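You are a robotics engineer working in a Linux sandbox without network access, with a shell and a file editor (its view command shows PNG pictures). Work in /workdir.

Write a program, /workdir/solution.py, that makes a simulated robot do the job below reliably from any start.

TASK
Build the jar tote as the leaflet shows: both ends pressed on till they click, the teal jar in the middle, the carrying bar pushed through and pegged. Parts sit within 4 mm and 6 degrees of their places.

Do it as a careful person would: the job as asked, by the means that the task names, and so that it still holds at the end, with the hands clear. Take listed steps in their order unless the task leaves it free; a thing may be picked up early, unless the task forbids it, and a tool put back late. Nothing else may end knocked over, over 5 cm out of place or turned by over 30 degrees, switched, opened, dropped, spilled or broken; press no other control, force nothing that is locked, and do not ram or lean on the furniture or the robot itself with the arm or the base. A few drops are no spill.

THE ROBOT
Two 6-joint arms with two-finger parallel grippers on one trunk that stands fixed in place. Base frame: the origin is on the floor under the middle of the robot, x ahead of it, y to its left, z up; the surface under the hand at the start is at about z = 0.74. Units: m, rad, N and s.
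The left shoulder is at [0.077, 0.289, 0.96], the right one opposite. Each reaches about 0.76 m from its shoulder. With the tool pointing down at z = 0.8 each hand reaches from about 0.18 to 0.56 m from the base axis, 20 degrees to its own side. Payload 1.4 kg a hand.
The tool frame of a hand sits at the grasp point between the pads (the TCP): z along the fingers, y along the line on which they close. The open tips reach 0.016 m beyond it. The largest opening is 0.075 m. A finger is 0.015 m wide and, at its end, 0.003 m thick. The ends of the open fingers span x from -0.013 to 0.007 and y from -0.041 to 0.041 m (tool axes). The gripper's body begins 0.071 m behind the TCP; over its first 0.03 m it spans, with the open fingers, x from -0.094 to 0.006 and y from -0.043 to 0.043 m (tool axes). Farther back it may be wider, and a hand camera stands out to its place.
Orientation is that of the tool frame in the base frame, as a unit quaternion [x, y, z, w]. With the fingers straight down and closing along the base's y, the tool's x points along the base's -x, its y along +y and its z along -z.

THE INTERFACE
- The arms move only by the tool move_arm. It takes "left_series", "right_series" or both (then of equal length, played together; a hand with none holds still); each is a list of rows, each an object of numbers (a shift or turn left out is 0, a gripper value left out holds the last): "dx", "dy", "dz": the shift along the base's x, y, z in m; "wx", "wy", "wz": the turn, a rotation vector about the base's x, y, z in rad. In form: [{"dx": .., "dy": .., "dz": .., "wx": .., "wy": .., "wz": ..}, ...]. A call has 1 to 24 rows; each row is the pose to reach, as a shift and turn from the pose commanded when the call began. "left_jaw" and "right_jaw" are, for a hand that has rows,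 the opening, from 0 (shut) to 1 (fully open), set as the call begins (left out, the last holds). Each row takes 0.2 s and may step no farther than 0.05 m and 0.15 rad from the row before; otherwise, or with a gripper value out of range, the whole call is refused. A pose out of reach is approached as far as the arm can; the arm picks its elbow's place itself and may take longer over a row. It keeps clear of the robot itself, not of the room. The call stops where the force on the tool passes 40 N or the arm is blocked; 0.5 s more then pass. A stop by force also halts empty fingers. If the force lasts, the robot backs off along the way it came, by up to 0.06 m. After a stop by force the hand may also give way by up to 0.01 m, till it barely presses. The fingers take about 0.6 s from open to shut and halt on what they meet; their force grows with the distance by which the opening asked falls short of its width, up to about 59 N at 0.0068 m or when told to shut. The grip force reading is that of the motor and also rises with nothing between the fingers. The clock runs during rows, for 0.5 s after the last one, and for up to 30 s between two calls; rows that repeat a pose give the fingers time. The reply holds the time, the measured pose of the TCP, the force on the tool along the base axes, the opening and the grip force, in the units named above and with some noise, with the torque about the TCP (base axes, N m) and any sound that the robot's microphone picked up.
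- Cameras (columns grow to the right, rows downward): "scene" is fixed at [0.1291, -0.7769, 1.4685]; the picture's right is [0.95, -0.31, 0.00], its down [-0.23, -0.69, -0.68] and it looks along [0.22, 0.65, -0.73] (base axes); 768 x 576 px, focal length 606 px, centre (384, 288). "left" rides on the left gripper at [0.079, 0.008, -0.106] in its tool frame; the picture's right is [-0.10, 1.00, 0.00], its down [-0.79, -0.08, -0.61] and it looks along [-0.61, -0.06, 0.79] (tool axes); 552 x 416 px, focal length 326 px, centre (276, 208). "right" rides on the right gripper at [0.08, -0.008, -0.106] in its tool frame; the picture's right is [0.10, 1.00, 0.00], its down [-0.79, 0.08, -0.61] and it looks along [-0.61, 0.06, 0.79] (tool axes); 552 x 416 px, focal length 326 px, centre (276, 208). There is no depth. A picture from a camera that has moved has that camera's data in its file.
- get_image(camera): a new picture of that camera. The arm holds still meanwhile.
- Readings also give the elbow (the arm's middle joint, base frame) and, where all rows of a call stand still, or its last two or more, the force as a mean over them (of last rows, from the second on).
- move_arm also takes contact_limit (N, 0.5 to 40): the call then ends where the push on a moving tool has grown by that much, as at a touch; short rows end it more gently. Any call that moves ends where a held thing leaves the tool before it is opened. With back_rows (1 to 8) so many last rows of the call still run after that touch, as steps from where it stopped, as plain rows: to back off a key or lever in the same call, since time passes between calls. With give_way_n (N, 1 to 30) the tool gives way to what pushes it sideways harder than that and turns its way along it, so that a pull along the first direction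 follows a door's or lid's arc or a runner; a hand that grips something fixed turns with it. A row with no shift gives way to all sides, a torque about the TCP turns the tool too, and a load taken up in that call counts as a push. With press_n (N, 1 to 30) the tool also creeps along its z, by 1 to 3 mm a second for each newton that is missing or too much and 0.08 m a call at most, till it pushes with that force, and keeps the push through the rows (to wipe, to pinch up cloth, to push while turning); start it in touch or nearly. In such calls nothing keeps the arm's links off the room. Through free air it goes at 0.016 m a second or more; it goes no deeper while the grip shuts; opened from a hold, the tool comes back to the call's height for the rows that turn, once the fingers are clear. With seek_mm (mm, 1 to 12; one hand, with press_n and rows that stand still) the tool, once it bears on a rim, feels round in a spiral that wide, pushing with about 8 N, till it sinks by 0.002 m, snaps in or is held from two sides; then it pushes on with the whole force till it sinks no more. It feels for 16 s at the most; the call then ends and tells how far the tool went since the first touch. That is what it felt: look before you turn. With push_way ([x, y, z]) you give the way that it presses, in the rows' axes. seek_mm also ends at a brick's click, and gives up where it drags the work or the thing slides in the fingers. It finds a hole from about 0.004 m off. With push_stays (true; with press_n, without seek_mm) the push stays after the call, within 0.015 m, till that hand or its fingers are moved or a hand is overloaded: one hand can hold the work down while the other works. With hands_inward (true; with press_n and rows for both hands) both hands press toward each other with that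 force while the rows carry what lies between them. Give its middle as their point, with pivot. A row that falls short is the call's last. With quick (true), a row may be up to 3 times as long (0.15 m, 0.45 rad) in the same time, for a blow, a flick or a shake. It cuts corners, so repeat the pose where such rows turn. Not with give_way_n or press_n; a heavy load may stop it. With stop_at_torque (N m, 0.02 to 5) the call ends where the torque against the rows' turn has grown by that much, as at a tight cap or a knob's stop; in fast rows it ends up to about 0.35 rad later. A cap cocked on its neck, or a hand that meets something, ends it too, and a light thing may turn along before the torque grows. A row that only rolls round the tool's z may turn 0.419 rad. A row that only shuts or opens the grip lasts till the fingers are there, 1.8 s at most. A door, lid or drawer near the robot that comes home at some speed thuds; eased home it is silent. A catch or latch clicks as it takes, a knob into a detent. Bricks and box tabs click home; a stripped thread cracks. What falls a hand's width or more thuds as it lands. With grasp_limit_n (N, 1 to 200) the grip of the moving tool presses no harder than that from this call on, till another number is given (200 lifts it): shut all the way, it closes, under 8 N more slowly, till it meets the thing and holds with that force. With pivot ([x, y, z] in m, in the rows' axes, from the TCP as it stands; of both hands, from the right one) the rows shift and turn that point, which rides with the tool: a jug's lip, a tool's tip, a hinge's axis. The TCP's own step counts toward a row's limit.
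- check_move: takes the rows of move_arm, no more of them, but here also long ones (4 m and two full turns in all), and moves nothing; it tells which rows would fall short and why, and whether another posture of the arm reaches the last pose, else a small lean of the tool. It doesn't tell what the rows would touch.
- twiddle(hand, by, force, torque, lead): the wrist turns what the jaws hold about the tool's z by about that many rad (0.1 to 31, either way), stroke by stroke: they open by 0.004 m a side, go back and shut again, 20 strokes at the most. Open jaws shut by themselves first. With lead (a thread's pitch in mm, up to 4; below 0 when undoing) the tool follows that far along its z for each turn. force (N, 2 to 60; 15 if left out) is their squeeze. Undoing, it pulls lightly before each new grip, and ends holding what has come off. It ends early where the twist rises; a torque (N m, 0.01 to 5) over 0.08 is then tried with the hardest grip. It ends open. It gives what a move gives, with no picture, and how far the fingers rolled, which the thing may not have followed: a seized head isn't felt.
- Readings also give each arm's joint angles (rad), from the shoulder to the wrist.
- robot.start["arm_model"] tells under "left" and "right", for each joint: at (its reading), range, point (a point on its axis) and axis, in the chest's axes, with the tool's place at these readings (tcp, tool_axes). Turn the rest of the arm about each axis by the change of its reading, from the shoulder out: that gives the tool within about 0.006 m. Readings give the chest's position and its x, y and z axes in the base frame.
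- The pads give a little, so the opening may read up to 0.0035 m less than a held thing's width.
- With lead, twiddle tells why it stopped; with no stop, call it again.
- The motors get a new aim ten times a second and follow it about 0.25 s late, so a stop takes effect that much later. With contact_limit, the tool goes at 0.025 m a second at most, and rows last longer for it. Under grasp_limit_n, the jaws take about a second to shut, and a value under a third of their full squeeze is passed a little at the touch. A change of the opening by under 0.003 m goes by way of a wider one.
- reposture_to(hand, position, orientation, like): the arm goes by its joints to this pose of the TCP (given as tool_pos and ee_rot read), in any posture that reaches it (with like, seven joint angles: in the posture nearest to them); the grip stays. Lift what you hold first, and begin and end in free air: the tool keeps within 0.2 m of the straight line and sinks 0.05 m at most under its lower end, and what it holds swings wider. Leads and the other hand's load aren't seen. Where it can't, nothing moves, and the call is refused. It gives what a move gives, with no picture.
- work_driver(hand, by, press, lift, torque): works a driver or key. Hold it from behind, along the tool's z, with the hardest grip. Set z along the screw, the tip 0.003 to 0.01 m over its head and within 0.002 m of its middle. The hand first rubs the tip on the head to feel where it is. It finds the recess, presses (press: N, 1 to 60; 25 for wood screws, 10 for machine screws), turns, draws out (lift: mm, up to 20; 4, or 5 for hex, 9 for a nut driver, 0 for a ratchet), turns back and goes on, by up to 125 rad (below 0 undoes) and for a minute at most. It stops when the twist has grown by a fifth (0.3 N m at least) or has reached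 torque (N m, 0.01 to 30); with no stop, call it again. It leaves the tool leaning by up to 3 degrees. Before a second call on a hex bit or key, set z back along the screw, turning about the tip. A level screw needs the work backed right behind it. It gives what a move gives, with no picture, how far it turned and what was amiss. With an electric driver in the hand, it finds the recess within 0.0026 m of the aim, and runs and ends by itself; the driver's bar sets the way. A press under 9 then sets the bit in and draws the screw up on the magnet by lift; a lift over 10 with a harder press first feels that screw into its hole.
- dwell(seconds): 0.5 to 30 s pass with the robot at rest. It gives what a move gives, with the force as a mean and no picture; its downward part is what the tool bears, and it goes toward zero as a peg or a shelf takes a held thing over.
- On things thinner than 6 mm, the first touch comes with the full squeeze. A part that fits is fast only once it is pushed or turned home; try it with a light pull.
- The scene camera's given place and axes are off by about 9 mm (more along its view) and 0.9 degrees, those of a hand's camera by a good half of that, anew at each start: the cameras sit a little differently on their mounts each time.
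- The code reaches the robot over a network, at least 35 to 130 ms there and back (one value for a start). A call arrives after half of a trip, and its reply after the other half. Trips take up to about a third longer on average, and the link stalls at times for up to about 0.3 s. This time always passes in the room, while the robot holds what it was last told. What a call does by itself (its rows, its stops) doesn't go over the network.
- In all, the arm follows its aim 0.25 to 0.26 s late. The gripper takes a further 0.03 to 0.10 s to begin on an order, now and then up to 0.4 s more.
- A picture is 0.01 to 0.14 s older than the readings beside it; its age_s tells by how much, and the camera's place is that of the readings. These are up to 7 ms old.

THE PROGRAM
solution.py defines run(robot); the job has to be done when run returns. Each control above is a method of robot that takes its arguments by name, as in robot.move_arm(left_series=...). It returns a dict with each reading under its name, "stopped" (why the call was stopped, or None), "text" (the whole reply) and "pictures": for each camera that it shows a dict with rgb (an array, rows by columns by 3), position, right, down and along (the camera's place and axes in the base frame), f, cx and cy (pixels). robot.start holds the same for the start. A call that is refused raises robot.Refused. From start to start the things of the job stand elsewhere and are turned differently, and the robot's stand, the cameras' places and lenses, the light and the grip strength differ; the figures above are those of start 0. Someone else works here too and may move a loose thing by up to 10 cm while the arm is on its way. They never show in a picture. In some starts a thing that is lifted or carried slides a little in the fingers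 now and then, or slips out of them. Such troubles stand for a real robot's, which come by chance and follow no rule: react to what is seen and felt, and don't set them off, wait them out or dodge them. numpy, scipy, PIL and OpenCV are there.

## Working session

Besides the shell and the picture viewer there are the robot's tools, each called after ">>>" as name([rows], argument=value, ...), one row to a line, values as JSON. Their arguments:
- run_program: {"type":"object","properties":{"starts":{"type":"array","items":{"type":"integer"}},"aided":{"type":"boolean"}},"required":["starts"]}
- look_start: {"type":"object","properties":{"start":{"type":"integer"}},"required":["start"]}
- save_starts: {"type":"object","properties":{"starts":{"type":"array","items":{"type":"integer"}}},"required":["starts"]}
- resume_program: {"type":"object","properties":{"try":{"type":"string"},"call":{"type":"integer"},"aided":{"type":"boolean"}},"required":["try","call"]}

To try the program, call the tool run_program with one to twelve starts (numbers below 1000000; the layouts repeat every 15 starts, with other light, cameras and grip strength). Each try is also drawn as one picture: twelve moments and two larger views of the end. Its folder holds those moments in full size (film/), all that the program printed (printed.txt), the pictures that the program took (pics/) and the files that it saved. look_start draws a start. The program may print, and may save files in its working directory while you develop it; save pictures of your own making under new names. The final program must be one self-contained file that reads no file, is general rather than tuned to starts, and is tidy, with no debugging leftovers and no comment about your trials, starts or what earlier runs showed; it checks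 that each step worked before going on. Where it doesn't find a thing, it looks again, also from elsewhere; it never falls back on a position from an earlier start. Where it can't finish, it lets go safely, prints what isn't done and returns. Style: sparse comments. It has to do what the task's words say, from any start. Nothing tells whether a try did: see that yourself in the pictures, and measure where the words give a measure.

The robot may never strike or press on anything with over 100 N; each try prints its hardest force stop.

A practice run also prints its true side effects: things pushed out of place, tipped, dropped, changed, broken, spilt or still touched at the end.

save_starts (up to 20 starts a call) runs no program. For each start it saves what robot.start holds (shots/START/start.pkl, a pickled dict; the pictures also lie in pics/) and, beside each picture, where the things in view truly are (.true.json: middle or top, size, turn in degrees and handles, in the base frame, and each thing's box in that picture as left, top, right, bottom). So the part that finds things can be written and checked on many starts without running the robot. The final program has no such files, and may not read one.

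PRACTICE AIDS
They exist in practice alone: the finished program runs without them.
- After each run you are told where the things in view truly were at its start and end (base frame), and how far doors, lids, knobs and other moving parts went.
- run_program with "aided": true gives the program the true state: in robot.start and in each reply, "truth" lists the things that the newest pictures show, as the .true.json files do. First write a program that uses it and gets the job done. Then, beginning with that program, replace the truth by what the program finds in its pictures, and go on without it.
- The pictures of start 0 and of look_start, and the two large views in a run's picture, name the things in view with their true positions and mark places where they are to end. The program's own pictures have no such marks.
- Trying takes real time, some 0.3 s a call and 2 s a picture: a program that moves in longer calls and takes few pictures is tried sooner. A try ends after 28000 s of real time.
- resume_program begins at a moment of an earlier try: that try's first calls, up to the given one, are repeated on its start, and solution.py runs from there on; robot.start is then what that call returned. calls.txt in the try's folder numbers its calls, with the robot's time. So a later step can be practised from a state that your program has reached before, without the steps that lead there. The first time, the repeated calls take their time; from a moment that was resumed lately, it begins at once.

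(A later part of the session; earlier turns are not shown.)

```bash
cd /workdir; cat src/d_view.py src/e_arm.py
```

```text
# ---------------------------------------------------------------- pictures

# Log colours are mixed into a magenta-green tone, a blue-orange tone and a brightness.
TONES = np.array([[1, -1.75, 0.75], [-0.75, -0.25, 1], [0, 1, 0]], np.float32)
# Each paint's tones against the table's, then how far they stray.
PAINTS = np.array([(0, 0, -0.1, 0.07, 0.09, 1.6), (0.37, -0.35, -0.6, 0.11, 0.22, 1.0),
                   (0.2, -0.43, -0.1, 0.09, 0.22, 1.1), (0.22, -0.03, 0.4, 0.12, 0.2, 0.9),
                   (0.24, 0, -0.1, 0.1, 0.17, 0.9), (-0.35, 0.45, -0.4, 0.2, 0.25, 1.2),
                   (0.26, 0.08, -0.9, 0.1, 0.17, 0.8)], np.float32)


def likeness(tones, paint):
    miss = ((tones - PAINTS[paint, :3]) / PAINTS[paint, 3:]) ** 2
    return 1 / (1 + (miss[..., 0] + miss[..., 1] + miss[..., 2]) ** 3)


def camera_pose(picture):
    axes = np.c_[picture["right"], picture["down"], picture["along"]]
    return pose(picture["position"], Rotation.from_matrix(axes).as_matrix())


class Lens:
    """Sees shapes, given in the camera's frame, past the solids and balls that stand in the way."""

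    def __init__(self, picture):
        self.f = picture["f"]
        self.centre = np.array([picture["cx"], picture["cy"]]) - 0.5
        self.size = np.array(picture["rgb"].shape[1::-1])

    def project(self, X):
        return X[..., :2] * (self.f / np.maximum(X[..., 2:], 1e-3)) + self.centre

    def rays(self, u):
        return np.c_[(u - self.centre) / self.f, np.ones(len(u))]

    def frames(self, X, border=4):
        u = self.project(X)
        return (X[..., 2] > 0.03) & (u > border).all(-1) & (u < self.size - 1 - border).all(-1)

    def sees(self, X, blockers):
        solids, balls = blockers
        seen = self.frames(X)
        for shape, T, grow in solids:
            if seen.any():
                back = inv(T)
                seen[seen] = ~shape.hides(back[:3, 3], carry(back, X[seen]), grow)
        if len(balls) and seen.any():
            depth = norm(X[seen])[:, None]
            along = np.clip(X[seen] / depth @ balls[:, :3].T, 0, depth)
            closest = along ** 2 - 2 * along * (X[seen] / depth @ balls[:, :3].T) + norm(balls[:, :3]) ** 2
            seen[seen] = (closest > balls[:, 3] ** 2).all(1)
        return seen

    def outline(self, shape, T, blockers, spacing=3.0):
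        """Points along the visible edges, with the way that leads outward in the picture."""
        sight = inv(T)[:3, 3] - shape.start
        left, right = (sight * shape.left).sum(1) > 0, (sight * shape.right).sum(1) > 0
        a, d = carry(T, shape.start), shape.step @ T[:3, :3].T
        shown = ((left != right) | (shape.sharp & left)) & self.frames(a + d / 2, -30)
        length = np.minimum(norm(self.project(a + d) - self.project(a)), 80) * shown
        count = np.diff(np.floor(np.cumsum(np.r_[0, length]) / spacing)).astype(int)
        edge = np.repeat(np.arange(len(count)), count)
        share = (np.arange(len(edge)) - np.repeat(np.cumsum(count) - count, count) + 0.5) / count[edge]
        points = shape.start[edge] + share[:, None] * shape.step[edge]
        seen = self.sees(carry(T, points), (blockers[0] + [(shape, T, -0.3 * MM)], blockers[1]))
        edge, points = edge[seen], points[seen]
        across, rim, bevel = unit(np.cross(a[edge], d[edge])), (left != right)[edge], shape.bevel[edge]
        outward = shape.left[edge] + shape.right[edge]
        across *= np.where((across @ T[:3, :3] * outward).sum(1) < 0, -1, 1)[:, None]
        bulge = np.where(rim[:, None], across @ T[:3, :3], unit(outward))
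        points += bevel[:, None] * (bulge - outward)
        return Outline(points, unit(across[:, :2]), shape.paint[edge], rim, shape.group[edge], bevel)

    def whole(self, shape, T):
        """How many rim points a shape would have with nothing in the way and no frame."""
        sight = inv(T)[:3, 3] - shape.start
        rim = ((sight * shape.left).sum(1) > 0) != ((sight * shape.right).sum(1) > 0)
        rim[rim] = ~shape.hides(inv(T)[:3, 3], (shape.start + shape.step / 2)[rim], -0.3 * MM)
        ends = self.project(carry(T, np.array([shape.start, shape.start + shape.step])[:, rim]))
        return norm(ends[1] - ends[0]).sum() / 3 + 1

    def slopes(self, outline, T):
        """How far each point moves along its normal, in pixels, for a twist of the shape."""
        X = carry(T, outline.points)
        way = np.c_[outline.normal, -(outline.normal * X[:, :2]).sum(1) / X[:, 2]] * self.f / X[:, 2:]
        return np.c_[way, np.cross(X, way)]

    def trust(self, outline, T):
        """One over each point's variance; the points of one edge share part of their error."""
        vague = 0.08 * MM + outline.bevel * np.where(outline.rim, 0.05, 0.5)
        shared = np.hypot(0.15, vague * self.f / carry(T, outline.points)[:, 2])
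        crowd = np.bincount(outline.group)[outline.group]
        return np.where(outline.rim, 1, 0.4) / (0.4 ** 2 + crowd * shared ** 2)


Outline = namedtuple("Outline", "points normal paint rim group bevel")
Sighting = namedtuple("Sighting", "pose information pull support colour count", defaults=(0, 0, 0, 0, 0))


class View(Lens):
    def __init__(self, picture, table):
        super().__init__(picture)
        self.rgb = cv2.GaussianBlur(picture["rgb"].astype(np.float32), (0, 0), 0.6)
        self.tones = cv2.transform(cv2.log(self.rgb + 8), TONES)
        sample = self.tones[::4, ::4].reshape(-1, 3)
        for reach in (0.13, 0.06):
            green = (abs(sample[:, :2] - table[:2]) < (reach, 2 * reach)).all(1)
            if green.mean() > 0.04:
                table = np.median(sample[green], 0)
        self.table = table
        self.tones -= table
        self.covered = np.zeros(self.size[::-1], np.uint8)
        self.maps = {}

    def sample(self, image, u):
        flat_u = u.reshape(len(u), -1, 2).astype(np.float32)
        found = cv2.remap(image, flat_u, None, cv2.INTER_LINEAR, borderMode=cv2.BORDER_REPLICATE)
        return found.reshape(u.shape[:-1] + image.shape[2:])

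    def silhouette(self, solids, balls=np.zeros((0, 4))):
        mask = np.zeros(self.size[::-1], np.uint8)
        for shape, T, _ in solids:
            for points, _ in shape.lumps:
                X = carry(T, points)
                if X[:, 2].min() > 0.015:
                    cv2.fillConvexPoly(mask, cv2.convexHull(self.project(X).astype(np.int32)), 1)
        for ball in balls[balls[:, 2] > 1.2 * balls[:, 3]]:
            radius = self.f * ball[3] * norm(ball[:3]) / ball[2] ** 2
            cv2.circle(mask, tuple(int(c) for c in self.project(ball[:3])), int(radius), 1, -1)
        return cv2.dilate(mask, np.ones((5, 5)))

    def paint_map(self, paint, blur):
        """Half-size map of a paint; what the robot covers, and the frame, count as undecided."""
        if (paint, blur) not in self.maps:
            if blur:
                found = cv2.GaussianBlur(self.paint_map(paint, 0), (0, 0), blur / 2)
            else:
                found = np.where(self.covered[::2, ::2], np.float32(0.3), likeness(self.tones[::2, ::2], paint))
            found[[0, -1]] = found[:, [0, -1]] = 0.3
            self.maps[paint, blur] = found
        return self.maps[paint, blur]

    def painted(self, u, paints, blur):
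        """How well each pixel place shows the paint of its column."""
        shown = np.zeros(u.shape[:2], np.float32)
        for paint in np.unique(paints):
            shown[:, paints == paint] = self.sample(self.paint_map(paint, blur), u[:, paints == paint] / 2)
        return shown

    def faces(self, shape, T, blockers, most=250):
        X = carry(T, shape.dots)
        front = np.nonzero((shape.normals @ T[:3, :3].T * X).sum(1) < -0.2 * norm(X))[0]
        front = front[self.frames(X[front])][:most]
        return front[self.sees(X[front], (blockers[0] + [(shape, T, -0.3 * MM)], blockers[1]))]

    def search(self, shape, T, spread, blockers, rng):
        """The pose within the spread that best fills the shape with its paints and no more."""
        root = np.linalg.cholesky(spread + 1e-12 * np.eye(6))
        mean, scatter, first = np.zeros(6), 1.5 * np.eye(6), T
        for blur, tries in ((8, 600), (8, 250), (4, 200), (4, 200), (2, 150), (2, 150), (1, 150)):
            if blur != 1 and tries != 250:
                outline, faces = self.outline(shape, T, blockers, 5), self.faces(shape, T, blockers, 60)
                rim = rng.permutation(np.nonzero(outline.rim)[0])[:90]
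                if len(rim) < 6 or len(faces) < 3:
                    return T
                X = carry(first, np.r_[outline.points[rim], shape.dots[faces]])
                normal, paints = outline.normal[rim], outline.paint[rim]
            draws = mean + rng.standard_normal((tries, 6)) @ np.linalg.cholesky(scatter).T
            v, w = np.hsplit(draws @ root.T, 2)
            u = self.project(X @ Rotation.from_rotvec(w).as_matrix().transpose(0, 2, 1)
                             + (v + np.cross(w, v) / 2)[:, None])
            edge, off = u[:, :len(rim)], (1 + 0.6 * blur) * normal
            score = (self.painted(u[:, len(rim):], shape.dot_paint[faces], blur).mean(1) - 0.002 * (draws ** 2).sum(1)
                     + (self.painted(edge - off, paints, blur) - 1.5 * self.painted(edge + off, paints, blur)).mean(1))
            best = draws[np.argsort(-score)[:16]]
            mean, scatter = best[:6].mean(0), 1.3 * np.cov(best.T) + 0.15 * scatter
            T = screw(root @ mean) @ first
        return T

    def edges(self, u, outline, reach):
        """The three likeliest edges along each point's normal: their offsets and weights."""
        offsets = np.arange(-reach - 2, reach + 2.1, 0.5)
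        line = u[:, None] + offsets[:, None] * outline.normal[:, None]
        aside = outline.normal[:, None, ::-1] * (1, -1)
        profile = sum(self.sample(self.rgb, line + k * aside) for k in (-1, 0, 1)) / 3
        slope = norm(profile[:, 5:-3] - profile[:, 3:-5])
        contrast = slope / (profile[:, 4:-4].mean(2) + 40)
        alike = likeness(self.sample(self.tones, line), outline.paint[:, None])
        inner, outer = alike[:, :-8], alike[:, 8:]
        fitting = np.where(outline.rim[:, None], inner * (1 - 0.5 * outer), inner * outer)
        weight = np.clip((contrast - 0.015) / 0.06, 0, 1) * (0.25 + 0.75 * fitting)
        before, peak, after = slope[:, :-2], slope[:, 1:-1], slope[:, 2:]
        weight = weight[:, 1:-1] * (peak > before) * (peak >= after)
        exact = offsets[5:-5] + 0.25 * (before - after) / np.minimum(before - 2 * peak + after, -1e-6)
        best = np.argsort(-weight, 1)[:, :3]
        return np.take_along_axis(exact, best, 1), np.take_along_axis(weight, best, 1)

    def align(self, shape, T, expected, spread, blockers):
        """Lays the shape's edges on the picture's, starting from T."""
        for reach, widths in ((5, (2.5, 2, 1.5, 1.2, 1)), (2.5, (0.9, 0.7, 0.7, 0.6))):
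            outline = self.outline(shape, T, blockers)
            if outline.rim.sum() < 8:
                return Sighting(T)
            u, trust = self.project(carry(T, outline.points)), self.trust(outline, T)
            offsets, weights = self.edges(u, outline, reach)
            for width in widths:
                misses = offsets - ((self.project(carry(T, outline.points)) - u) * outline.normal).sum(1)[:, None]
                odds = weights * np.exp(-0.5 * (misses / width) ** 2)
                share = odds / (odds.sum(1, keepdims=True) + 0.12)
                slopes = self.slopes(outline, T)
                information = slopes.T * (trust * share.sum(1)) @ slopes
                pull = slopes.T @ (trust * (share * misses).sum(1))
                step = np.linalg.solve(np.eye(6) + spread @ information, spread @ pull - unscrew(T @ inv(expected)))
                T = screw(step) @ T
        faces = self.faces(shape, T, blockers)
        colour = 0.5
        if len(faces) > 5:
            paints = shape.dot_paint[faces]
            alike = likeness(self.sample(self.tones, self.project(carry(T, shape.dots[faces]))), paints)
            counts = np.bincount(paints)
            colour = np.exp(np.average(np.log((np.bincount(paints, alike) + 0.5) / (counts + 1)), weights=counts ** 0.5))
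        support = share.sum(1)[outline.rim].mean() / 0.85
        return Sighting(T, information, pull - information @ step, support, colour, outline.rim.sum())

    def find(self, shape, expected, spread, blockers, rng, within=None):
        """The best fit within the spread; within says that it is known to so many pixels."""
        outline = self.outline(shape, expected, blockers, 8)
        if outline.rim.sum() < 4:
            return Sighting(expected)
        slopes = self.slopes(outline, expected)
        squares = slopes.T @ slopes / len(slopes)
        scope = spread if within is None else np.linalg.solve(np.eye(6) + spread @ squares / within ** 2, spread)
        found = self.align(shape, expected, expected, spread, blockers)
        if np.trace(squares @ scope) > 2 ** 2:
            start = self.search(shape, expected, (scope + scope.T) / 2, blockers, rng)
            other = self.align(shape, start, expected, spread, blockers)
            if other.support + other.colour > found.support + found.colour and other.count > 0.5 * found.count:
                found = other
        return found

    def guesses(self, shape, rest, eye, seeds, rng):
        """Places on the table, best first, where a shape lying at rest would show as the seed pixels do."""
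        dots, normals = carry(rest, shape.dots[:60]), shape.normals[:60] @ rest[:3, :3].T
        up = normals[:, 2] > -0.5
        dots, normals, paints = dots[up], normals[up], shape.dot_paint[:60][up]
        corners = carry(rest, shape.corners)
        low, high = corners.min(0), corners.max(0)
        shares = np.linspace(low, high, 6)
        halo = np.array([(x, y, 0, -1) for x, y in itertools.product(shares[:, 0], low[1:2])]
                        + [(x, high[1], 0, 1) for x in shares[:, 0]]
                        + [(x, y, way, 0) for x, way in ((low[0], -1), (high[0], 1)) for y in shares[1::3, 1]])
        outward = halo[:, 2:] @ (1, 1j)
        halo = halo[:, :2] @ (1, 1j) + 0.006 * outward
        back, overhead = inv(eye), eye[0, 3] + 1j * eye[1, 3]

        def pixels(xy, z):
            return self.project(carry(back, np.dstack([xy.real, xy.imag, np.broadcast_to(TABLE + z, xy.shape)])))

        def rate(at, yaw, blur):
            turn = np.exp(1j * yaw)[:, None]
            xy, ring = at[:, None] + turn * (dots[:, :2] @ (1, 1j)), at[:, None] + turn * halo
            facing = (((overhead - xy) * (turn * (normals[:, :2] @ (1, 1j))).conj()).real
                      + (eye[2, 3] - TABLE - dots[:, 2]) * normals[:, 2]) > 0.15 * abs(overhead - xy)
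            behind = ((ring - overhead) * (turn * outward).conj()).real > 0
            inside = (self.painted(pixels(xy, dots[:, 2]), paints, blur) * facing).sum(1) / (facing.sum(1) + 0.1)
            return inside * (0.4 + self.painted(pixels(ring, min(high[2], 0.06) * behind), np.full(len(halo), GREEN), blur).mean(1))
< truncated lines 267-270 >
....sum() < 4:
            return []
        count = 3000 if shape.radius > 0.05 else 1000
        rows, columns = np.divmod(rng.choice(len(odds), count, p=odds / odds.sum()), seeds[::2, ::2].shape[1])
        rays = self.rays(2.0 * np.c_[columns, rows]) @ eye[:3, :3].T
        dot, yaw = dots[rng.choice(np.nonzero(paints == main)[0], count)], rng.uniform(-np.pi, np.pi, count)
        at = (overhead + rays[:, :2] @ (1, 1j) * (TABLE + dot[:, 2] - eye[2, 3]) / rays[:, 2]
              - np.exp(1j * yaw) * (dot[:, :2] @ (1, 1j)))
        for blur, step in ((4, 0.1), (4, 0.06), (2, 0.04), (2, 0.02), (2, 0)):
            score, best = rate(at, yaw, blur), []
            while len(best) < 10 and score.max() > 0.12:
                best.append(score.argmax())
                score[abs(at - at[best[-1]]) + 0.3 * shape.radius * abs(wrap(yaw - yaw[best[-1]], np.pi)) < 0.025] = 0
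            if not best or not step:
                return [flat(at[i].real, at[i].imag, TABLE, yaw[i]) @ rest for i in best]
            jolt = rng.normal(size=(3, 50, len(best))) * step * (np.arange(50) > 0)[:, None]
            sizes = high - low + 0.04
            at = (at[best] + np.exp(1j * yaw[best]) * (jolt[0] * sizes[0] + 1j * jolt[1] * sizes[1])).ravel()
            yaw = (yaw[best] + jolt[2] * 0.08 / shape.radius).ravel()
# ---------------------------------------------------------------- what is believed, and how surely

def doubt(shift, turn):
    """Six standard deviations from millimetres and degrees."""
    return np.r_[np.broadcast_to(shift, 3) * MM, np.broadcast_to(turn, 3) * DEG]


class Belief:
    """One Kalman filter over the errors of both arms, their cameras and all things."""

    def __init__(self):
        self.P = np.zeros((0, 0))
        self.members = []

    def join(self, member, sigma):
        member.slot = np.arange(len(sigma)) + len(self.P)
        self.P = np.pad(self.P, (0, len(sigma)))
        self.members.append(member)
        self.loosen(member.slot, sigma)

    def leave(self, member):
        self.members.remove(member)
        self.P = np.delete(np.delete(self.P, member.slot, 0), member.slot, 1)
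        for each in self.members:
            each.slot = each.slot - len(member.slot) * (each.slot > member.slot[0])

    def loosen(self, slot, sigma, keep=1.0):
        self.P[slot] *= keep
        self.P[:, slot] *= keep
        root = np.diag(sigma) if np.ndim(sigma) == 1 else sigma
        self.P[np.ix_(slot, slot)] += root @ root.T

    def sway(self, member):
        """How the errors twist a member about the base origin."""
        H = np.zeros((6, len(self.P)))
        while member is not None:
            H[:, member.slot] += member.sway()
            member = member.parent
        return H

    def between(self, member, other):
        """How the errors twist a member as the other one has it."""
        return adjoint(inv(other.pose())) @ (self.sway(member) - self.sway(other))

    def spread(self, member, other):
        H = self.between(member, other)
        return H @ self.P @ H.T

    def learn(self, member, other, seen, information, pull=0):
        """Takes in that the member lies at the pose seen from the other, or off it as pull says."""
        total = np.zeros(len(self.P))
        for _ in range(3):
            H = self.between(member, other)
            miss = unscrew(seen @ inv(member.pose()) @ other.pose())
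            gain = self.P @ H.T @ np.linalg.inv(np.eye(6) + information @ H @ self.P @ H.T)
            step = gain @ (information @ (miss + H @ total) + pull) - total
            total += step
            for each in self.members:
                each.correct(step[each.slot])
            if abs(step).max() < 0.004:
                break
        self.P -= gain @ information @ H @ self.P
        self.P = (self.P + self.P.T) / 2

    def attach(self, thing, parent):
        twist, T = self.sway(thing) - self.sway(parent), thing.pose()
        thing.parent, thing.place = parent, T if parent is None else inv(parent.pose()) @ T
        self.restate(thing.slot, np.linalg.solve(thing.sway(), twist))

    def restate(self, slot, rows):
        change = np.eye(len(self.P))
        change[slot] = rows
        self.P = change @ self.P @ change.T


class Thing:
    """A body whose place is given in its parent: the table (None), a hand or another thing."""

    def __init__(self, kind, shape, place, parent=None):
        self.kind, self.shape, self.place, self.parent = kind, shape, place, parent
        self.hits = self.misses = 0
        self.site = None

    def pose(self):
        return self.place if self.parent is None else self.parent.pose() @ self.place

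    def middle(self):
        return carry(self.pose(), self.shape.middle)

    def sway(self):
        frame = pose(carry(self.place, self.shape.middle))
        return adjoint(frame if self.parent is None else self.parent.pose() @ frame)

    def correct(self, step):
        if step.any():
            self.place = shifted(turned(self.place, step[3:], carry(self.place, self.shape.middle)), step[:3])


class Camera:
    def __init__(self, name, picture, arm=None):
        self.name, self.parent, self.lens = name, arm, Lens(picture)
        self.given = self.place = camera_pose(picture) if arm is None else inv(arm.chain.first) @ camera_pose(picture)
        self.table = np.array([-0.25, -0.23, 4.86], np.float32)

    def pose(self):
        return self.place if self.parent is None else self.parent.pose() @ self.place

    def sway(self):
        return adjoint(self.pose())

    def correct(self, step):
        self.place = self.place @ screw(step)


# ---------------------------------------------------------------- the arms

ROW = ("dx", "dy", "dz", "wx", "wy", "wz")
WIDEST = 0.075
STIFFNESS = np.array([80, 80, 80, 10, 10, 10])
TRAIL = np.array([5, 3, 4.5, 5.5, 5.5, 5.5]) * 0.001
TRAIL_BY_WEIGHT = np.array([0, 1.2, 1, 3.5, 10, 0]) * 0.001
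PLAY = 0.003
FINEST = 0.0008
ARM_BALLS = 16
STRAY = 0.002


class Arm:
    """Moves in true joint angles, which differ from the readings by errors that the belief learns."""

    def __init__(self, robot, hand, belief):
        self.robot, self.hand, self.belief = robot, hand, belief
        self.chain = Chain(robot.start, hand)
        self.parent = self.held = None
        self.reply, self.heard = robot.start, ""
        self.opening = robot.start[hand + "_grip_width"]
        self.read = self.aim = self.chain.solve(self.chain.first)
        self.side = np.zeros(6)
        self.rest = np.array([0 if hand == "left" else -0.8, -0.35, 0.45, -0.5, 0, 0])
        # Rows: joint offsets, sag under weight, play in the gears, the unexplained rest, base and tool offsets.
        self.errors = np.zeros((6, 6))
        self.errors[0] = np.array([0, 0.4, -0.3, 0, 0, 0]) * DEG
        self.errors[1] = np.array([0, 0.06, 0.03, 0.3, 0.5, 0]) * DEG
        self.errors[2] = np.array([-2.5, 0, 0, -0.5, -1, -1]) * 0.001
        self.errors[4, 4], self.now = -DEG, None
        self.errors[4, [0, 2]] = gap(self.pose(), self.chain.first)[[0, 2]] + MM
        belief.join(self, np.r_[np.array([0.4, 0.5, 0.5, 2.2, 1.3, 2.2, 0, 0.08, 0.12, 0.3, 0.5, 0.3]) * DEG,
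                                np.array([1, 0.5, 0.5, 1.5, 1.5, 2]) * 0.001, np.full(6, STRAY),
                                doubt((2, 2.5, 1.5), (0.2, 0.4, 0.3)), doubt((0.7, 0.3, 1.5), 0.2)])
        # The readings are zeroed so that the tool starts near its read place, whatever the joints' offsets.
        drift = (adjoint(pose(-self.chain.first[:3, 3])) @ belief.sway(self))[[0, 2]]
        drift[:, self.slot[24:27]] *= -1
        belief.restate(self.slot[[24, 26]], -drift)
        self.camera = Camera(hand, robot.start["pictures"][hand], self)
        belief.join(self.camera, doubt((4, 5, 6), 0.4))
        # For each joint, how far the command lies off the reading: on average, and more while it moves.
        self.trail = np.c_[np.zeros(6), TRAIL]
        self.trail_doubt = np.tile(np.diag([0.005, 0.002]) ** 2, (6, 1, 1))
        self.correct(np.zeros(36))

    def correct(self, step):
        self.errors = self.errors + step.reshape(6, 6)
        self.now = None

    def factors(self, read, side):
        return np.stack(np.broadcast_arrays(1, self.chain.weight(read), side, 1), -2)

    def state(self):
        if self.now is None:
            factors = self.factors(self.read, self.side)
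            q = self.read + (factors * self.errors[:4]).sum(0)
            self.now = q, self.tool(q), factors
        return self.now

    def joints(self):
        return self.state()[0]

    def pose(self):
        return self.state()[1]

    def base(self):
        foot = pose(self.chain.points[0])
        return foot @ screw(self.errors[4]) @ inv(foot)

    def tool(self, q):
        return self.base() @ self.chain.tool(q) @ screw(self.errors[5])

    def solve(self, T):
        return self.chain.solve(inv(self.base()) @ T @ screw(-self.errors[5]))

    def room(self, q):
        """How far, in rad, the joints stay from their limits and the elbow from straight."""
        read = q - self.errors[0]
        fore = self.chain.points[3] - self.chain.points[2]
        bend = q[..., 2] + np.arctan2(fore[0], fore[2])
        room = np.minimum(np.minimum(read - self.chain.low, self.chain.high - read).min(-1), (bend - 0.2) / 2)
        return np.nan_to_num(np.minimum(room, 1.4 - abs(q[..., 4])), nan=-1)

    def sway(self):
        q, T, factors = self.state()
        twists = adjoint(self.base()) @ self.chain.twists(q)
        return np.hstack([twists * row for row in factors] + [adjoint(pose(self.chain.points[0])), adjoint(T)])

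    def balls(self, q, opening):
        """Balls that fill the arm and then the hand, at each of the joint angles q."""
        frames, p = self.base() @ self.chain.links(q), self.chain.points
        hand = hand_balls(round(opening / MM))
        parts = [(frames[:, 1], np.linspace(p[1], p[2], 6), 0.052),
                 (frames[:, 2], np.linspace(p[2] + 0.055 * EZ, p[3], 6), 0.038),
                 (frames[:, 3], p[4] + np.array([(0.05, 0, 0.01), (0.07, 0, 0.01), (0, 0, 0), (0, 0, 0.045)]), 0.037),
                 (frames[:, 5] @ self.chain.home @ screw(self.errors[5]), hand[:, :3], hand[:, 3])]
        found = []
        for T, centres, radius in parts:
            centres = centres @ T[:, :3, :3].transpose(0, 2, 1) + T[:, None, :3, 3]
            found.append(np.dstack([centres, np.broadcast_to(radius, centres.shape[:2])]))
        return np.concatenate(found, 1)

    def note(self, T):
        read = self.chain.solve(T)
        if np.isnan(read).any():
            return
        change = read - self.read
        keep = np.exp(-norm(change) / 0.5)
        self.belief.loosen(self.slot[18:24], np.full(6, STRAY * np.sqrt(1 - keep ** 2)), keep)
        self.errors[3] *= keep
        self.side = np.clip(self.side + change / PLAY, -1, 1)
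        self.read, self.now = read, None

    def send(self, rows, jaw=None, **options):
        options[self.hand + "_series"] = [dict(zip(ROW, map(float, row))) for row in rows]
        if jaw is not None:
            options[self.hand + "_jaw"] = float(np.clip(jaw / WIDEST, 0, 1))
        self.reply = self.robot.move_arm(**options)
        self.opening = self.reply[self.hand + "_grip_width"]
        self.heard += str(self.reply.get("heard") or "")
        self.note(pose(self.reply[self.hand + "_tool_pos"],
                       Rotation.from_quat(self.reply[self.hand + "_ee_rot"]).as_matrix()))

    def grip(self, opening, **options):
        self.send(np.zeros((5, 6)), opening, **options)

    def drive(self, path, push=None, free=True, jaw=None):
        """Follows true joint angles, one set a row, leading each joint by what its friction takes.

        push holds for each row a force and torque, about the base origin, that the tool is to exert.
        """
        if np.isnan(path).any():
            raise Trouble(f"out of the {self.hand} arm's reach")
        steps = np.diff(path, axis=0, prepend=self.joints()[None])
        ways = np.array(list(itertools.accumulate(steps / FINEST, lambda a, b: np.clip(a + b, -1, 1),
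                                                  initial=np.zeros(6)))[1:])
        sides = np.where(abs(ways) > 0.9, ways, self.side)
        goals = path - (self.factors(path - self.errors[0], sides) * self.errors[:4]).sum(-2)
        aims = goals + self.trail[:, 0] + (self.trail[:, 1] + TRAIL_BY_WEIGHT * abs(self.chain.weight(goals))) * ways
        if push is not None:
            aims += np.einsum("nij,ni->nj", self.chain.twists(path), push) / STIFFNESS
        lead = int(abs(aims[0] - self.aim).sum() / 0.07)
        aims = np.r_[np.linspace(self.aim, aims[0], lead + 1, endpoint=False)[1:], aims]
        for first in range(0, len(aims), 20):
            chunk, origin = aims[first:first + 20], self.chain.tool(self.aim)
            self.send([gap(origin, T) for T in self.chain.tool(chunk)], jaw)
            self.aim = chunk[-1]
            if self.reply["stopped"]:
                self.aim = self.read
                self.trail_doubt[:, 0, 0] += 0.01 ** 2
                raise Trouble(f"the {self.hand} arm was stopped: {self.reply['stopped']}")
        self.side, self.now = np.where(abs(ways[-1]) > 0.9, sides[-1], self.side), None
        self.trail_doubt[:, 0, 0] += 0.001 ** 2 + (0.002 * min(norm(steps).sum(), 1)) ** 2
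        if free:
            terms = np.c_[np.ones(6), ways[-1]] * (abs(ways[-1]) > 0.9)[:, None]
            miss = goals[-1] - self.read
            lever = np.einsum("jab,jb->ja", self.trail_doubt, terms)
            gain = lever / ((lever * terms).sum(1, keepdims=True) + 0.004 ** 2)
            self.trail += gain * miss[:, None]
            self.trail_doubt -= gain[:, :, None] * lever[:, None]

    def line(self, start, goal, pace=0.03, last=0.002):
        """Joint angles along a straight joint move, eased at both ends; pace is in metres a row."""
        step = gap(self.tool(start), self.tool(goal))
        length = max(norm(step[:3]), 0.3 * norm(step[3:]), 0.35 * abs(goal - start).max(), 1e-6)
        marks, stride = [length], last
        while marks[-1] > stride:
            marks.append(marks[-1] - stride)
            stride = min(1.7 * stride, pace, max(marks[-1] / 2, min(0.012, pace)))
        return start + np.outer(marks[::-1], goal - start) / length

    def straight(self, start, goal, pace=0.01, last=0.001):
        """Joint angles along a straight move of the tool."""
        first, second = self.solve(start), self.solve(goal)
        if np.isnan([first, second]).any():
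            raise Trouble(f"out of the {self.hand} arm's reach")
        shares = (self.line(first, second, pace, last) - first) @ (second - first) / max(norm(second - first) ** 2, 1e-18)
        return self.solve(np.array([stepped(start, share * gap(start, goal)) for share in shares]))
```

```bash
cd /workdir; sed -n 262,272p src/d_view.py; cat src/f_world.py src/g_find.py
```

```text
            facing = (((overhead - xy) * (turn * (normals[:, :2] @ (1, 1j))).conj()).real
                      + (eye[2, 3] - TABLE - dots[:, 2]) * normals[:, 2]) > 0.15 * abs(overhead - xy)
            behind = ((ring - overhead) * (turn * outward).conj()).real > 0
            inside = (self.painted(pixels(xy, dots[:, 2]), paints, blur) * facing).sum(1) / (facing.sum(1) + 0.1)
            return inside * (0.4 + self.painted(pixels(ring, min(high[2], 0.06) * behind), np.full(len(halo), GREEN), blur).mean(1))

        main = np.bincount(paints[dots[:, 2] < 0.045]).argmax()
        odds = (self.paint_map(main, 2) ** 2 * seeds[::2, ::2]).ravel().astype(float)
        if odds.sum() < 4:
            return []
        count = 3000 if shape.radius > 0.05 else 1000
# ---------------------------------------------------------------- the room: looking and moving in it

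STOCK = {"floor": 1, "stand": 1, "end": 2, "slat": 4, "bar": 1, "block": 1, "teal jar": 1, "jar": 2, "peg": 2}
FAR = 0.04
PLATFORM = Shape().box(-200, 150, -450, 450, 0, 122, BLACK).done(0.1)
LEAFLET = Shape().loft([[(0, y, 0), (200, y, 275), (300, y, 0)] for y in (-330, 330)], WHITE).done(0.1)
WALL = Shape().box(-500, 1000, 0, 300, 0, 900, WHITE).done(0.3)
CLEAR_SIGHT = unit((-0.32, 0, 1))


def trace(*a):
    pass


def sound(found):
    return found.count >= 10 and found.support > 0.5 and found.support + found.colour > 1.0


class World:
    def __init__(self, robot):
        self.robot, self.belief, self.rng = robot, Belief(), np.random.default_rng(1)
        self.arms = [Arm(robot, hand, self.belief) for hand in HANDS]
        self.scene = Camera("scene", robot.start["pictures"]["scene"])
        self.belief.join(self.scene, doubt((7, 7, 12), 0.8))
        self.things = []
        self.wall, self.leaflet = 0.44, (0.6, -0.07)

    def other(self, arm):
        return self.arms[arm is self.arms[0]]

    def add(self, kind, place, sigma):
        thing = Thing(kind, SHAPES[kind], place)
        self.belief.join(thing, sigma)
        self.things.append(thing)
        return thing

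    def forget(self, thing):
        self.things.remove(thing)
        self.belief.leave(thing)

    def lose(self, thing):
        """A thing is not where it was. One that carries others is kept, but may be anywhere near."""
        if self.riders(thing):
            self.belief.loosen(thing.slot, doubt((40, 40, 0.15), (0.05, 0.05, 12)), keep=0)
            thing.hits = thing.misses = 0
        else:
            self.forget(thing)

    def seat(self, thing, site):
        """A seat holds a part more exactly than pictures show it, except in the ways that it leaves free."""
        usual = doubt(1.5, 1.5)
        share = site.snug ** 2 / (site.snug ** 2 + usual ** 2)
        middle = pose(thing.shape.middle)
        thing.site, thing.place = site, stepped(site.goal @ middle, share * site.offset(thing)) @ inv(middle)
        self.belief.loosen(thing.slot, usual * np.sqrt(share), keep=0)

    def all(self, kind):
        return [thing for thing in self.things if thing.kind == kind]

    def riders(self, thing, apart=()):
        """The parts that sit in a thing, and those that sit in them."""
        direct = [part for part in self.things if part.parent is thing and part not in apart]
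        return direct + [rider for part in direct for rider in self.riders(part, apart)]

    def robot_parts(self, camera, eye):
        """The solids and balls of the robot as a camera at the pose eye has them."""
        solids, balls, back = [], [], inv(eye)
        for arm in self.arms:
            own = arm is camera.parent
            tool = inv(camera.place) if own else back @ arm.pose()
            solids += [(fingers(round(arm.opening / MM)), tool, MM), (PALM, tool, 2 * MM)]
            if not own:
                balls.append(arm.balls(arm.joints()[None], arm.opening)[0, :ARM_BALLS + 9])
        balls = np.concatenate(balls)
        return solids, np.c_[carry(back, balls[:, :3]), balls[:, 3]]

    def stage(self, thing, eye, parts, apart=()):
        """A thing with its riders as a camera at the pose eye has it: its shape, its pose and what may hide it."""
        back, members = inv(eye), [thing] + self.riders(thing, apart)
        whole = Cluster([(each.shape, inv(thing.pose()) @ each.pose()) for each in members]) if members[1:] else thing.shape
        solids = parts[0] + [(other.shape, back @ other.pose(), 0.7 * MM) for other in self.things if other not in members]
        centres = np.array([carry(T, shape.middle) for shape, T, _ in solids + [(whole, back @ thing.pose(), 0)]])
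        radii = np.array([shape.radius for shape, _, _ in solids] + [whole.radius + 0.02])
        cones = np.arcsin(np.minimum(radii / norm(centres), 1)) + np.pi * (radii > norm(centres))
        angles = np.arccos(np.clip(unit(centres) @ unit(centres[-1]), -1, 1))
        near = (angles < cones + cones[-1]) & (norm(centres) - radii < norm(centres[-1]) + radii[-1])
        return whole, back @ thing.pose(), ([solid for solid, keep in zip(solids, near) if keep], parts[1])

    def picture(self, camera):
        picture = self.robot.get_image(camera=camera.name)["pictures"][camera.name]
        if camera.parent is not None:
            camera.parent.note(camera_pose(picture) @ inv(camera.given))
        view = View(picture, camera.table)
        camera.table = view.table
        view.covered = view.silhouette(*self.robot_parts(camera, camera.pose()))
        return view

    def slack(self, thing):
        """How far a thing may have gone unnoticed, along its parent's axes; one column a way."""
        if thing.parent is None:
            ways = doubt((8, 8, 0), (0, 0, 6))
        elif thing.parent in self.arms:
            ways = doubt((5, 0.3, 5), (0.5, 6, 0.5))
        elif thing.kind == "end":
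            return np.array([[0.0855, 0, 0, 0, 1, 0]]).T * 3 * DEG
        elif thing.site is not None and thing.site.name == "bar":
            ways = doubt(0.5, 0.2)
        else:
            ways = doubt(3, 3)
        lengthwise = {"slat": 0.015, "bar": 0.025}.get(thing.kind, 0) * (1 if thing.site is None else 0.25)
        return np.c_[np.diag(ways), np.r_[lengthwise * thing.place[:3, 0], 0, 0, 0]]

    def vagueness(self, thing, camera, point=None):
        """How unsure it is, across the line of sight, where a camera has a point that goes with a thing."""
        X = carry(inv(camera.pose()), thing.middle() if point is None else point)
        across = skew(unit(X)) @ np.c_[np.eye(3), -skew(X)]
        return np.sqrt(np.trace(across @ self.belief.spread(thing, camera) @ across.T))

    def sight(self, view, camera, thing, focus):
        """Looks for one thing where it is expected. None if it is out of sight, else whether it is there."""
        eye = camera.pose()
        shape, expected, blockers = self.stage(thing, eye, self.robot_parts(camera, eye), focus)
        spread = self.belief.spread(thing, camera)
        if self.vagueness(thing, camera) > 0.008:
            if STOCK[thing.kind] > 1 and self.vagueness(self.all("floor")[0], camera, thing.middle()) > 0.008:
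                return None
            found = max((view.find(shape, expected, spread, blockers, self.rng) for _ in range(3)),
                        key=lambda found: found.support * (found.count > 20))
            if found.support < 0.7 or found.count < 0.4 * view.whole(shape, found.pose):
                return None if found.count < 0.6 * view.whole(shape, found.pose) else False
        else:
            found = view.find(shape, expected, spread, blockers, self.rng)
        if found.count < 14:
            return None
        plain = found.count > min(100, 0.3 * view.whole(shape, found.pose))
        if plain and (thing in focus or found.support < 0.7):
            for scale in (1,) if sound(found) else (1, 1, 2, 3) if thing.parent in self.arms else (1, 1, 1):
                slack = scale * adjoint(inv(eye)) @ thing.sway() @ self.slack(thing)
                wide = view.find(shape, expected, spread + slack @ slack.T, blockers, self.rng)
                gain = (wide.support - found.support) * min(wide.count, found.count)
                if sound(wide) and wide.support > 0.68 and gain > max(7, 0.06 * found.count) and wide.count > 0.6 * found.count:
                    trace('   wide', thing.kind, '%.2f %d -> %.2f %d' % (found.support, found.count, wide.support, wide.count), gap(found.pose, wide.pose))
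                    self.belief.loosen(thing.slot, scale * self.slack(thing))
                    found = wide
                    break
        thing.score = found[3:]
        if not sound(found):
            return False if plain else None
        self.belief.loosen(thing.slot, self.slack(thing)[:, :6] / 120)
        self.accept(thing, camera, found)
        return True

    def accept(self, thing, camera, found):
        """Learns from a sighting, allowing for the shape itself being a little unsure."""
        frame = adjoint(found.pose @ pose(thing.shape.middle))
        sigma = 0.12 * MM * np.r_[np.ones(3), np.ones(3) / thing.shape.radius]
        share = np.linalg.inv(np.eye(6) + found.information @ (frame * sigma ** 2) @ frame.T)
        self.belief.learn(thing, camera, found.pose, share @ found.information, share @ found.pull)

    def check(self, view, camera, things, focus=()):
        """Corrects the belief by a picture, the things that show most first; returns those that it confirms."""
        eye, seen, sizes = camera.pose(), [], {}
        parts = self.robot_parts(camera, eye)
        for thing in things:
            riding = thing.parent in self.things and thing not in focus
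            if not riding and view.frames(carry(inv(eye) @ thing.pose(), thing.shape.probes)).sum() + len(self.riders(thing)) > 0:
                sizes[thing] = len(view.outline(*self.stage(thing, eye, parts, focus), 8).points)
        for thing in sorted(filter(sizes.get, sizes), key=sizes.get, reverse=True):
            there = self.sight(view, camera, thing, focus)
            if there:
                thing.hits, thing.misses = thing.hits + 1, 0
                seen.append(thing)
            elif there is not None:
                thing.misses += 1
        return seen

    def look(self, camera, *focus):
        near = [thing for thing in self.things if any(
            norm(thing.middle() - other.middle()) < 0.1 + thing.shape.radius for other in focus)]
        return self.check(self.picture(camera), camera, near, focus)

    def see_fingers(self, arm, view):
        """The fingers in their own camera's picture tell how it sits on the hand."""
        shape = fingers(round(arm.opening / MM))
        spread = self.belief.spread(arm, arm.camera)
        found = view.find(shape, inv(arm.camera.place), spread, ([], np.zeros((0, 4))), self.rng)
        if found.support > 0.6:
            self.belief.learn(arm, arm.camera, found.pose, found.information / 2, found.pull / 2)

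    def aimed(self, arm, eyes, targets, rolls):
        """Tool poses that put a hand's camera at the eyes, with the targets clear of the fingers."""
        sight = unit(targets - eyes)
        side = unit(np.cross(EZ, sight))
        side = side * np.cos(rolls)[:, None] + np.cross(sight, side) * np.sin(rolls)[:, None]
        T = np.tile(np.eye(4), (len(eyes), 1, 1))
        T[:, :3, :3] = np.dstack([np.cross(side, sight), side, sight]) @ np.array([np.cross(EY, CLEAR_SIGHT), EY, CLEAR_SIGHT])
        T[:, :3, 3] = eyes - T[:, :3, :3] @ arm.camera.place[:3, 3]
        return T

    def clearance(self, arm, q, opening, skip=(), load=None, lofty=False, moved=None):
        """The least distance from an arm and its load to all else, for each row of joint angles."""
        balls = arm.balls(q, opening)
        balls[:, :ARM_BALLS, 3] += 0.008
        if load is not None:
            tools = arm.tool(q) @ load.place
            probes = load.shape.probes @ tools[:, :3, :3].transpose(0, 2, 1) + tools[:, None, :3, 3]
            own = norm(probes[:, :, None] - balls[:, None, :12, :3]) - balls[:, None, :12, 3]
            balls = np.concatenate([balls, np.dstack([probes, np.zeros(probes.shape[:2])])], 1)
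        points, radius = balls[..., :3].reshape(-1, 3), balls[..., 3].ravel()
        height = points[:, 2] - radius - TABLE
        room = np.minimum(0.28 * height if lofty else height + 0.003, FAR)
        if load is not None:
            room.reshape(len(q), -1)[:, -1] = np.minimum(own.min((1, 2)) + 0.01, room.reshape(len(q), -1)[:, -1])
        solids = [(thing.shape, (moved or {}).get(thing, thing.pose())) for thing in self.things
                  if thing not in skip and thing.parent is not arm]
        solids += [(PLATFORM, pose(TABLE * EZ)), (WALL, pose((0, self.wall, TABLE))),
                   (LEAFLET, pose((*self.leaflet, TABLE)))]
        for shape, T in solids:
            corners = carry(T, shape.corners)
            near = np.nonzero(height + TABLE < corners[:, 2].max() + FAR)[0]
            local = carry(inv(T), points[near])
            box = norm(np.maximum(np.maximum(shape.low - local, local - shape.high), 0))
            close = box - radius[near] < room[near]
            if close.any():
                near, box = near[close], box[close]
                apart = shape.apart(local[close])
                room[near] = np.minimum(room[near], np.where(box > 0, np.maximum(apart, box), apart) - radius[near])
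        other = self.other(arm)
        theirs = other.balls((moved or {}).get(other, other.joints())[None], other.opening)[0]
        for group in np.split(theirs, [6, 12, ARM_BALLS + 5]):
            centre = group[:, :3].mean(0)
            near = np.nonzero(norm(points - centre) - radius < (norm(group[:, :3] - centre) + group[:, 3]).max() + FAR)[0]
            apart = (cdist(points[near], group[:, :3]) - group[:, 3]).min(1)
            room[near] = np.minimum(room[near], apart - radius[near] - 0.012)
        return room.reshape(len(q), -1).min(1)

    def stations(self, arm, ends):
        """Joint angles to travel by: raised and drawn-back copies of the ends, and poses all over the table."""
        base, poses = arm.chain.points[0], []
        for T in arm.tool(ends):
            inward = unit((base - T[:3, 3]) * (1, 1, 0))
            poses += [shifted(T, up * EZ + back * inward) for up in (0.04, 0.08, 0.13, 0.2) for back in (0, 0.04, 0.1)]
            poses += [shifted(T, -back * T[:3, 2]) for back in (0.04, 0.1)]
            poses += [stepped(T, self.rng.normal(size=6) * doubt(40, 12) + np.r_[0.07 * EZ, 0, 0, 0]) for _ in range(12)]
        for _ in range(90):
            turn, out, high, lean, spin = self.rng.uniform((-1.3, 0.2, 0.93, 0, -2), (1.3, 0.45, 1.15, 1.1, 2))
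            R = rot(EZ * turn) @ rot(-EY * lean) @ rot(EZ * spin) @ arm.chain.home[:3, :3]
            poses.append(pose((base[0] + out * np.cos(turn), base[1] + out * np.sin(turn), high), R))
        q = arm.solve(np.array(poses))
        q = np.r_[q, ends[0] + np.array([[1, 0, 0, 0, 0, 0], [0, 0, 0, 0, 0, 1], [1, 0, 0, 0, 0, 1]]) * (ends[1] - ends[0])]
        return q[arm.room(q) > 0.04]

    def route(self, arm, goal, opening):
        """Joint angles to pass on the way to the goal; the margin asked for grows away from both ends."""
        ends = np.array([arm.joints(), goal])
        scale = np.array([0.4, 0.4, 0.35, 0.22, 0.2, 0.15])

        def spare(q):
            return self.clearance(arm, q, opening, load=arm.held, lofty=True)

        def clear(q, margin):
            allowed = (least + 5 * margin * cdist(q * scale, ends * scale)).min(1)
            return spare(q) >= np.minimum(margin, allowed)

        def passable(a, b, margin):
            count = int(norm((b - a) * scale) / 0.012) + 2
            return clear(np.linspace(a, b, count + 1)[1:-1], margin).all()

        least = np.minimum(spare(ends), 0.02) - 0.0025
        if passable(*ends, 0.025):
            return ends
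        for margin in (0.025, 0.016, 0.016, 0.009, 0.009):
            nodes = self.stations(arm, ends)
            nodes = np.r_[ends, nodes[clear(nodes, margin)]]
            cost, known = cdist(nodes * scale, nodes * scale) + 0.06, set()
            for _ in range(120):
                before = dijkstra(cost, indices=1, return_predecessors=True)[1]
                if before[0] < 0:
                    break
                way = [0]
                while way[-1] != 1:
                    way.append(before[way[-1]])
                for a, b in zip(way, way[1:]):
                    if (a, b) not in known and not passable(nodes[a], nodes[b], margin):
                        cost[a, b] = cost[b, a] = 0
                        break
                    known.add((a, b))
                else:
                    return nodes[way]
        return None

    def go(self, arm, goal, jaw=None):
        """Takes an arm through free air to the joint angles; the other one makes way if it must."""
        if arm.room(goal) < 0:
            raise Trouble(f"out of the {arm.hand} arm's reach")
        opening = arm.opening if jaw is None else jaw
        way = self.route(arm, goal, opening)
        if way is None and abs(self.other(arm).joints() - self.other(arm).rest).max() > 0.1:
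            self.park(self.other(arm))
            way = self.route(arm, goal, opening)
        if way is None:
            raise Trouble(f"no way for the {arm.hand} arm")
        legs = [arm.line(a, b, last=0.008) for a, b in zip(way[:-2], way[1:-1])] + [arm.line(*way[-2:])]
        arm.drive(np.concatenate(legs), jaw=jaw)

    def park(self, arm):
        if abs(arm.joints() - arm.rest).max() > 0.1:
            if self.route(arm, arm.rest, arm.opening) is None:
                raise Trouble(f"the {arm.hand} arm is hemmed in")
            self.go(arm, arm.rest)
# ---------------------------------------------------------------- finding the things

ROUND = ("jar", "teal jar", "peg")
HOLDERS = {"end": "stand", "peg": "block"}
# How each kind may lie on the table; the first way is the upright one.
RESTS = {kind: [np.eye(4)] for kind in SHAPES}
RESTS["end"].append(pose((-0.085, 0, 0.008), rot(EY * np.pi / 2)))
RESTS["slat"].append(pose((0, 0.014, 0.006), rot(EX * np.pi / 2)))
RESTS["bar"] = [pose(0.008 * EZ), pose(0.008 * EZ, rot(EX * np.pi / 2))]
RESTS["jar"].append(pose((-0.03, 0, 0.025), rot(EY * np.pi / 2)))
RESTS["teal jar"] = RESTS["jar"]
RESTS["peg"].append(pose((-0.026, 0, 0.007), rot(EY * np.pi / 2)))
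WORK_AREA = np.array([(0.17, -0.62), (0.7, 0.52)])
GRID = np.dstack(np.meshgrid(np.arange(0.2, 0.9, 0.01), np.arange(-0.5, 0.75, 0.01), TABLE))
# Shoulder, elbow and wrist for looking at the near, middle and far part of the table.
GAZES = np.array([(-0.11, 0.3, -0.14), (-0.12, 0.14, -0.22), (0.02, -0.04, -0.34)])


def overlap(a, b):
    if norm(a.middle() - b.middle()) > a.shape.radius + b.shape.radius:
        return False
    if {a.kind, b.kind} == {"peg", "block"} and abs(a.pose()[2, 3] - b.pose()[2, 3]) > 0.004:
        return False
    return any((second.shape.distance(carry(inv(second.pose()) @ first.pose(), first.shape.dots[:200])) < -0.002).any()
               or norm(first.middle() - second.middle()) < 0.008 for first, second in ((a, b), (b, a)))


class Scout:
    """Finds the things that the world lacks, and how far the free table reaches."""

    def __init__(self, world):
        self.world = world
        self.green = np.zeros(GRID.shape[:2], bool)

    def lacking(self):
        return [kind for kind, count in STOCK.items() if len(self.world.all(kind)) < count]

    def seeds(self, view, eye):
        """The pixels over the work area that show nothing known."""
        u = np.dstack(np.meshgrid(*(np.arange(0, n, 4) for n in view.size))).reshape(-1, 2)
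        rays = view.rays(u) @ eye[:3, :3].T
        spots = eye[:2, 3] + rays[:, :2] * (TABLE + 0.02 - eye[2, 3]) / np.minimum(rays[:, 2:], -1e-3)
        area = ((spots > WORK_AREA[0]) & (spots < WORK_AREA[1])).all(1).reshape(view.size[::-1] // 4)
        known = view.silhouette([(thing.shape, inv(eye) @ thing.pose(), 0) for thing in self.world.things])
        return cv2.resize(area.astype(np.uint8), tuple(view.size)) * (1 - view.covered) * (1 - known)

    def candidates(self, view, camera, kind, ways):
        """Sightings of new things of a kind: each with its place, and the share of it that is in sight."""
        world, shape, eye = self.world, SHAPES[kind], camera.pose()
        seeds, parts, found = self.seeds(view, eye), world.robot_parts(camera, eye), []
        places = [(holder.pose() @ pose(seat), 0.3) for holder in world.all(HOLDERS.get(kind)) for seat in SEATS[kind]]
        for rest in RESTS[kind][:ways]:
            places += [(place, 0) for place in view.guesses(shape, rest, eye, seeds, world.rng)[:STOCK.get(kind, 1) + 3]]
        for place, sunk in places:
            trial = Thing(kind, shape, place)
            if not self.taken(trial):
                own = adjoint(inv(eye)) @ trial.sway() * doubt((30, 30, 0.3), (0.1, 0.1, 10)) * (0.05 if sunk else 1)
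                sighting = view.find(shape, inv(eye) @ place, own @ own.T + world.belief.spread(None, camera),
                                     world.stage(trial, eye, parts)[2], world.rng, within=3)
                found.append((sighting, place, sunk + sighting.count / view.whole(shape, sighting.pose)))
        return sorted(found, key=lambda each: -each[0].support - 0.3 * each[0].colour - 0.1 * each[2])

    def taken(self, trial):
        return any(thing.shape.radius > 0.6 * trial.shape.radius and overlap(trial, thing) for thing in self.world.things)

    def discover(self, view, camera, kind, ways, ease):
        world = self.world
        for sighting, place, share in self.candidates(view, camera, kind, ways):
            whole = sighting.support > 0.78 - ease and share > 0.75 - 2 * ease and sighting.count >= 15
            part = sighting.support > 0.92 - ease and share > 0.55 and sighting.count > 50
            trial = Thing(kind, SHAPES[kind], camera.pose() @ sighting.pose)
            if not (whole or part) or sighting.colour < 0.35 or len(world.all(kind)) == STOCK.get(kind) or self.taken(trial):
                continue
            for smaller in [thing for thing in world.things if overlap(trial, thing)]:
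                world.forget(smaller)
            upright = kind in ROUND and place[2, 2] > 0.9
            thing = world.add(kind, place, doubt((50, 50, 0.15), (0.05, 0.05, 0 if upright else 20)))
            world.accept(thing, camera, sighting)
            if kind == "full stand":
                return self.unpack(thing)

    def unpack(self, stand):
        stand.kind, stand.shape = "stand", SHAPES["stand"]
        for seat in SEATS["end"]:
            end = self.world.add("end", pose(seat), doubt((1, 3, 0.3), (0.1, 1, 0.5)))
            end.parent = stand
            self.world.belief.attach(end, None)

    def scan(self, camera, ways=1, ease=0.0):
        world = self.world
        view = world.picture(camera)
        world.check(view, camera, world.things, world.all("slat") + world.all("bar"))
        for thing in [thing for thing in world.things if thing.parent is None and thing.misses > min(thing.hits, 2)]:
            world.lose(thing)
        if not world.all("floor"):
            self.discover(view, camera, "floor", 1, ease)
        if not world.all("floor") or world.vagueness(world.all("floor")[0], camera) > 0.008:
            return view
        if not world.all("stand") and not world.all("end"):
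            self.discover(view, camera, "full stand", 1, ease + 0.08)
        for kind in self.lacking():
            if ways > 1 or kind not in ("stand", "end"):
                self.discover(view, camera, kind, ways, ease)
        if camera.parent is not None:
            X = carry(inv(camera.pose()), GRID)
            self.green |= view.frames(X) & (view.sample(view.paint_map(GREEN, 4), view.project(X) / 2) > 0.6)
        return view

    def bounds(self):
        """Puts the wall where the table's green ends on the left, and the leaflet where it ends ahead."""
        x, y = GRID[0, :, 0], GRID[:, 0, 1]
        for thing in self.world.things:
            self.green |= thing.shape.distance(carry(inv(thing.pose()), GRID.reshape(-1, 3))).reshape(len(y), -1) < 0.03
        self.world.wall = np.median(np.where(self.green, y[:, None], 0).max(0)[(x > 0.25) & (x < 0.5)]) + 0.01
        reach = np.where(self.green, x, 0).max(1)
        bands = np.lib.stride_tricks.sliding_window_view(reach[y < 0.3], 40)
        first = np.sort(bands, 1)[:, -12:].mean(1).argmin()
        self.world.leaflet = np.percentile(bands[first], 60) + 0.005, y[first + 20]

    def viewpoints(self, first, stray):
        """Takes the free hands' cameras over the table, and yields one at each stop."""
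        world = self.world
        for arm in (first, world.other(first)):
            turns = (0.6, -0.25) if arm.hand == "right" else (-0.7, 0.0)
            for turn, gazes in zip(turns, (GAZES[[1, 2, 0]], GAZES) if arm.held is None else ()):
                world.park(world.other(arm))
                for gaze in gazes:
                    aside = world.rng.uniform(-stray, stray, 6) * (0.25, 0.05, 0, 0, 0.15, 0.5)
                    world.go(arm, np.r_[turn, gaze, 0, 0] + aside, jaw=0.02)
                    yield arm.camera
                if turn > 0.5:
                    yield world.scene

    def survey(self):
        for camera in self.viewpoints(self.world.arms[1], 0):
            self.scan(camera)
        self.bounds()

    def search(self, first, rounds):
        """Looks from ever new places till each thing is known and has been seen a second time."""
        for again in range(rounds):
            for camera in self.viewpoints(first, 1):
                self.scan(camera, 2, 0.04 * again)
                if not self.lacking() and all(thing.hits for thing in self.world.things):
                    return
```

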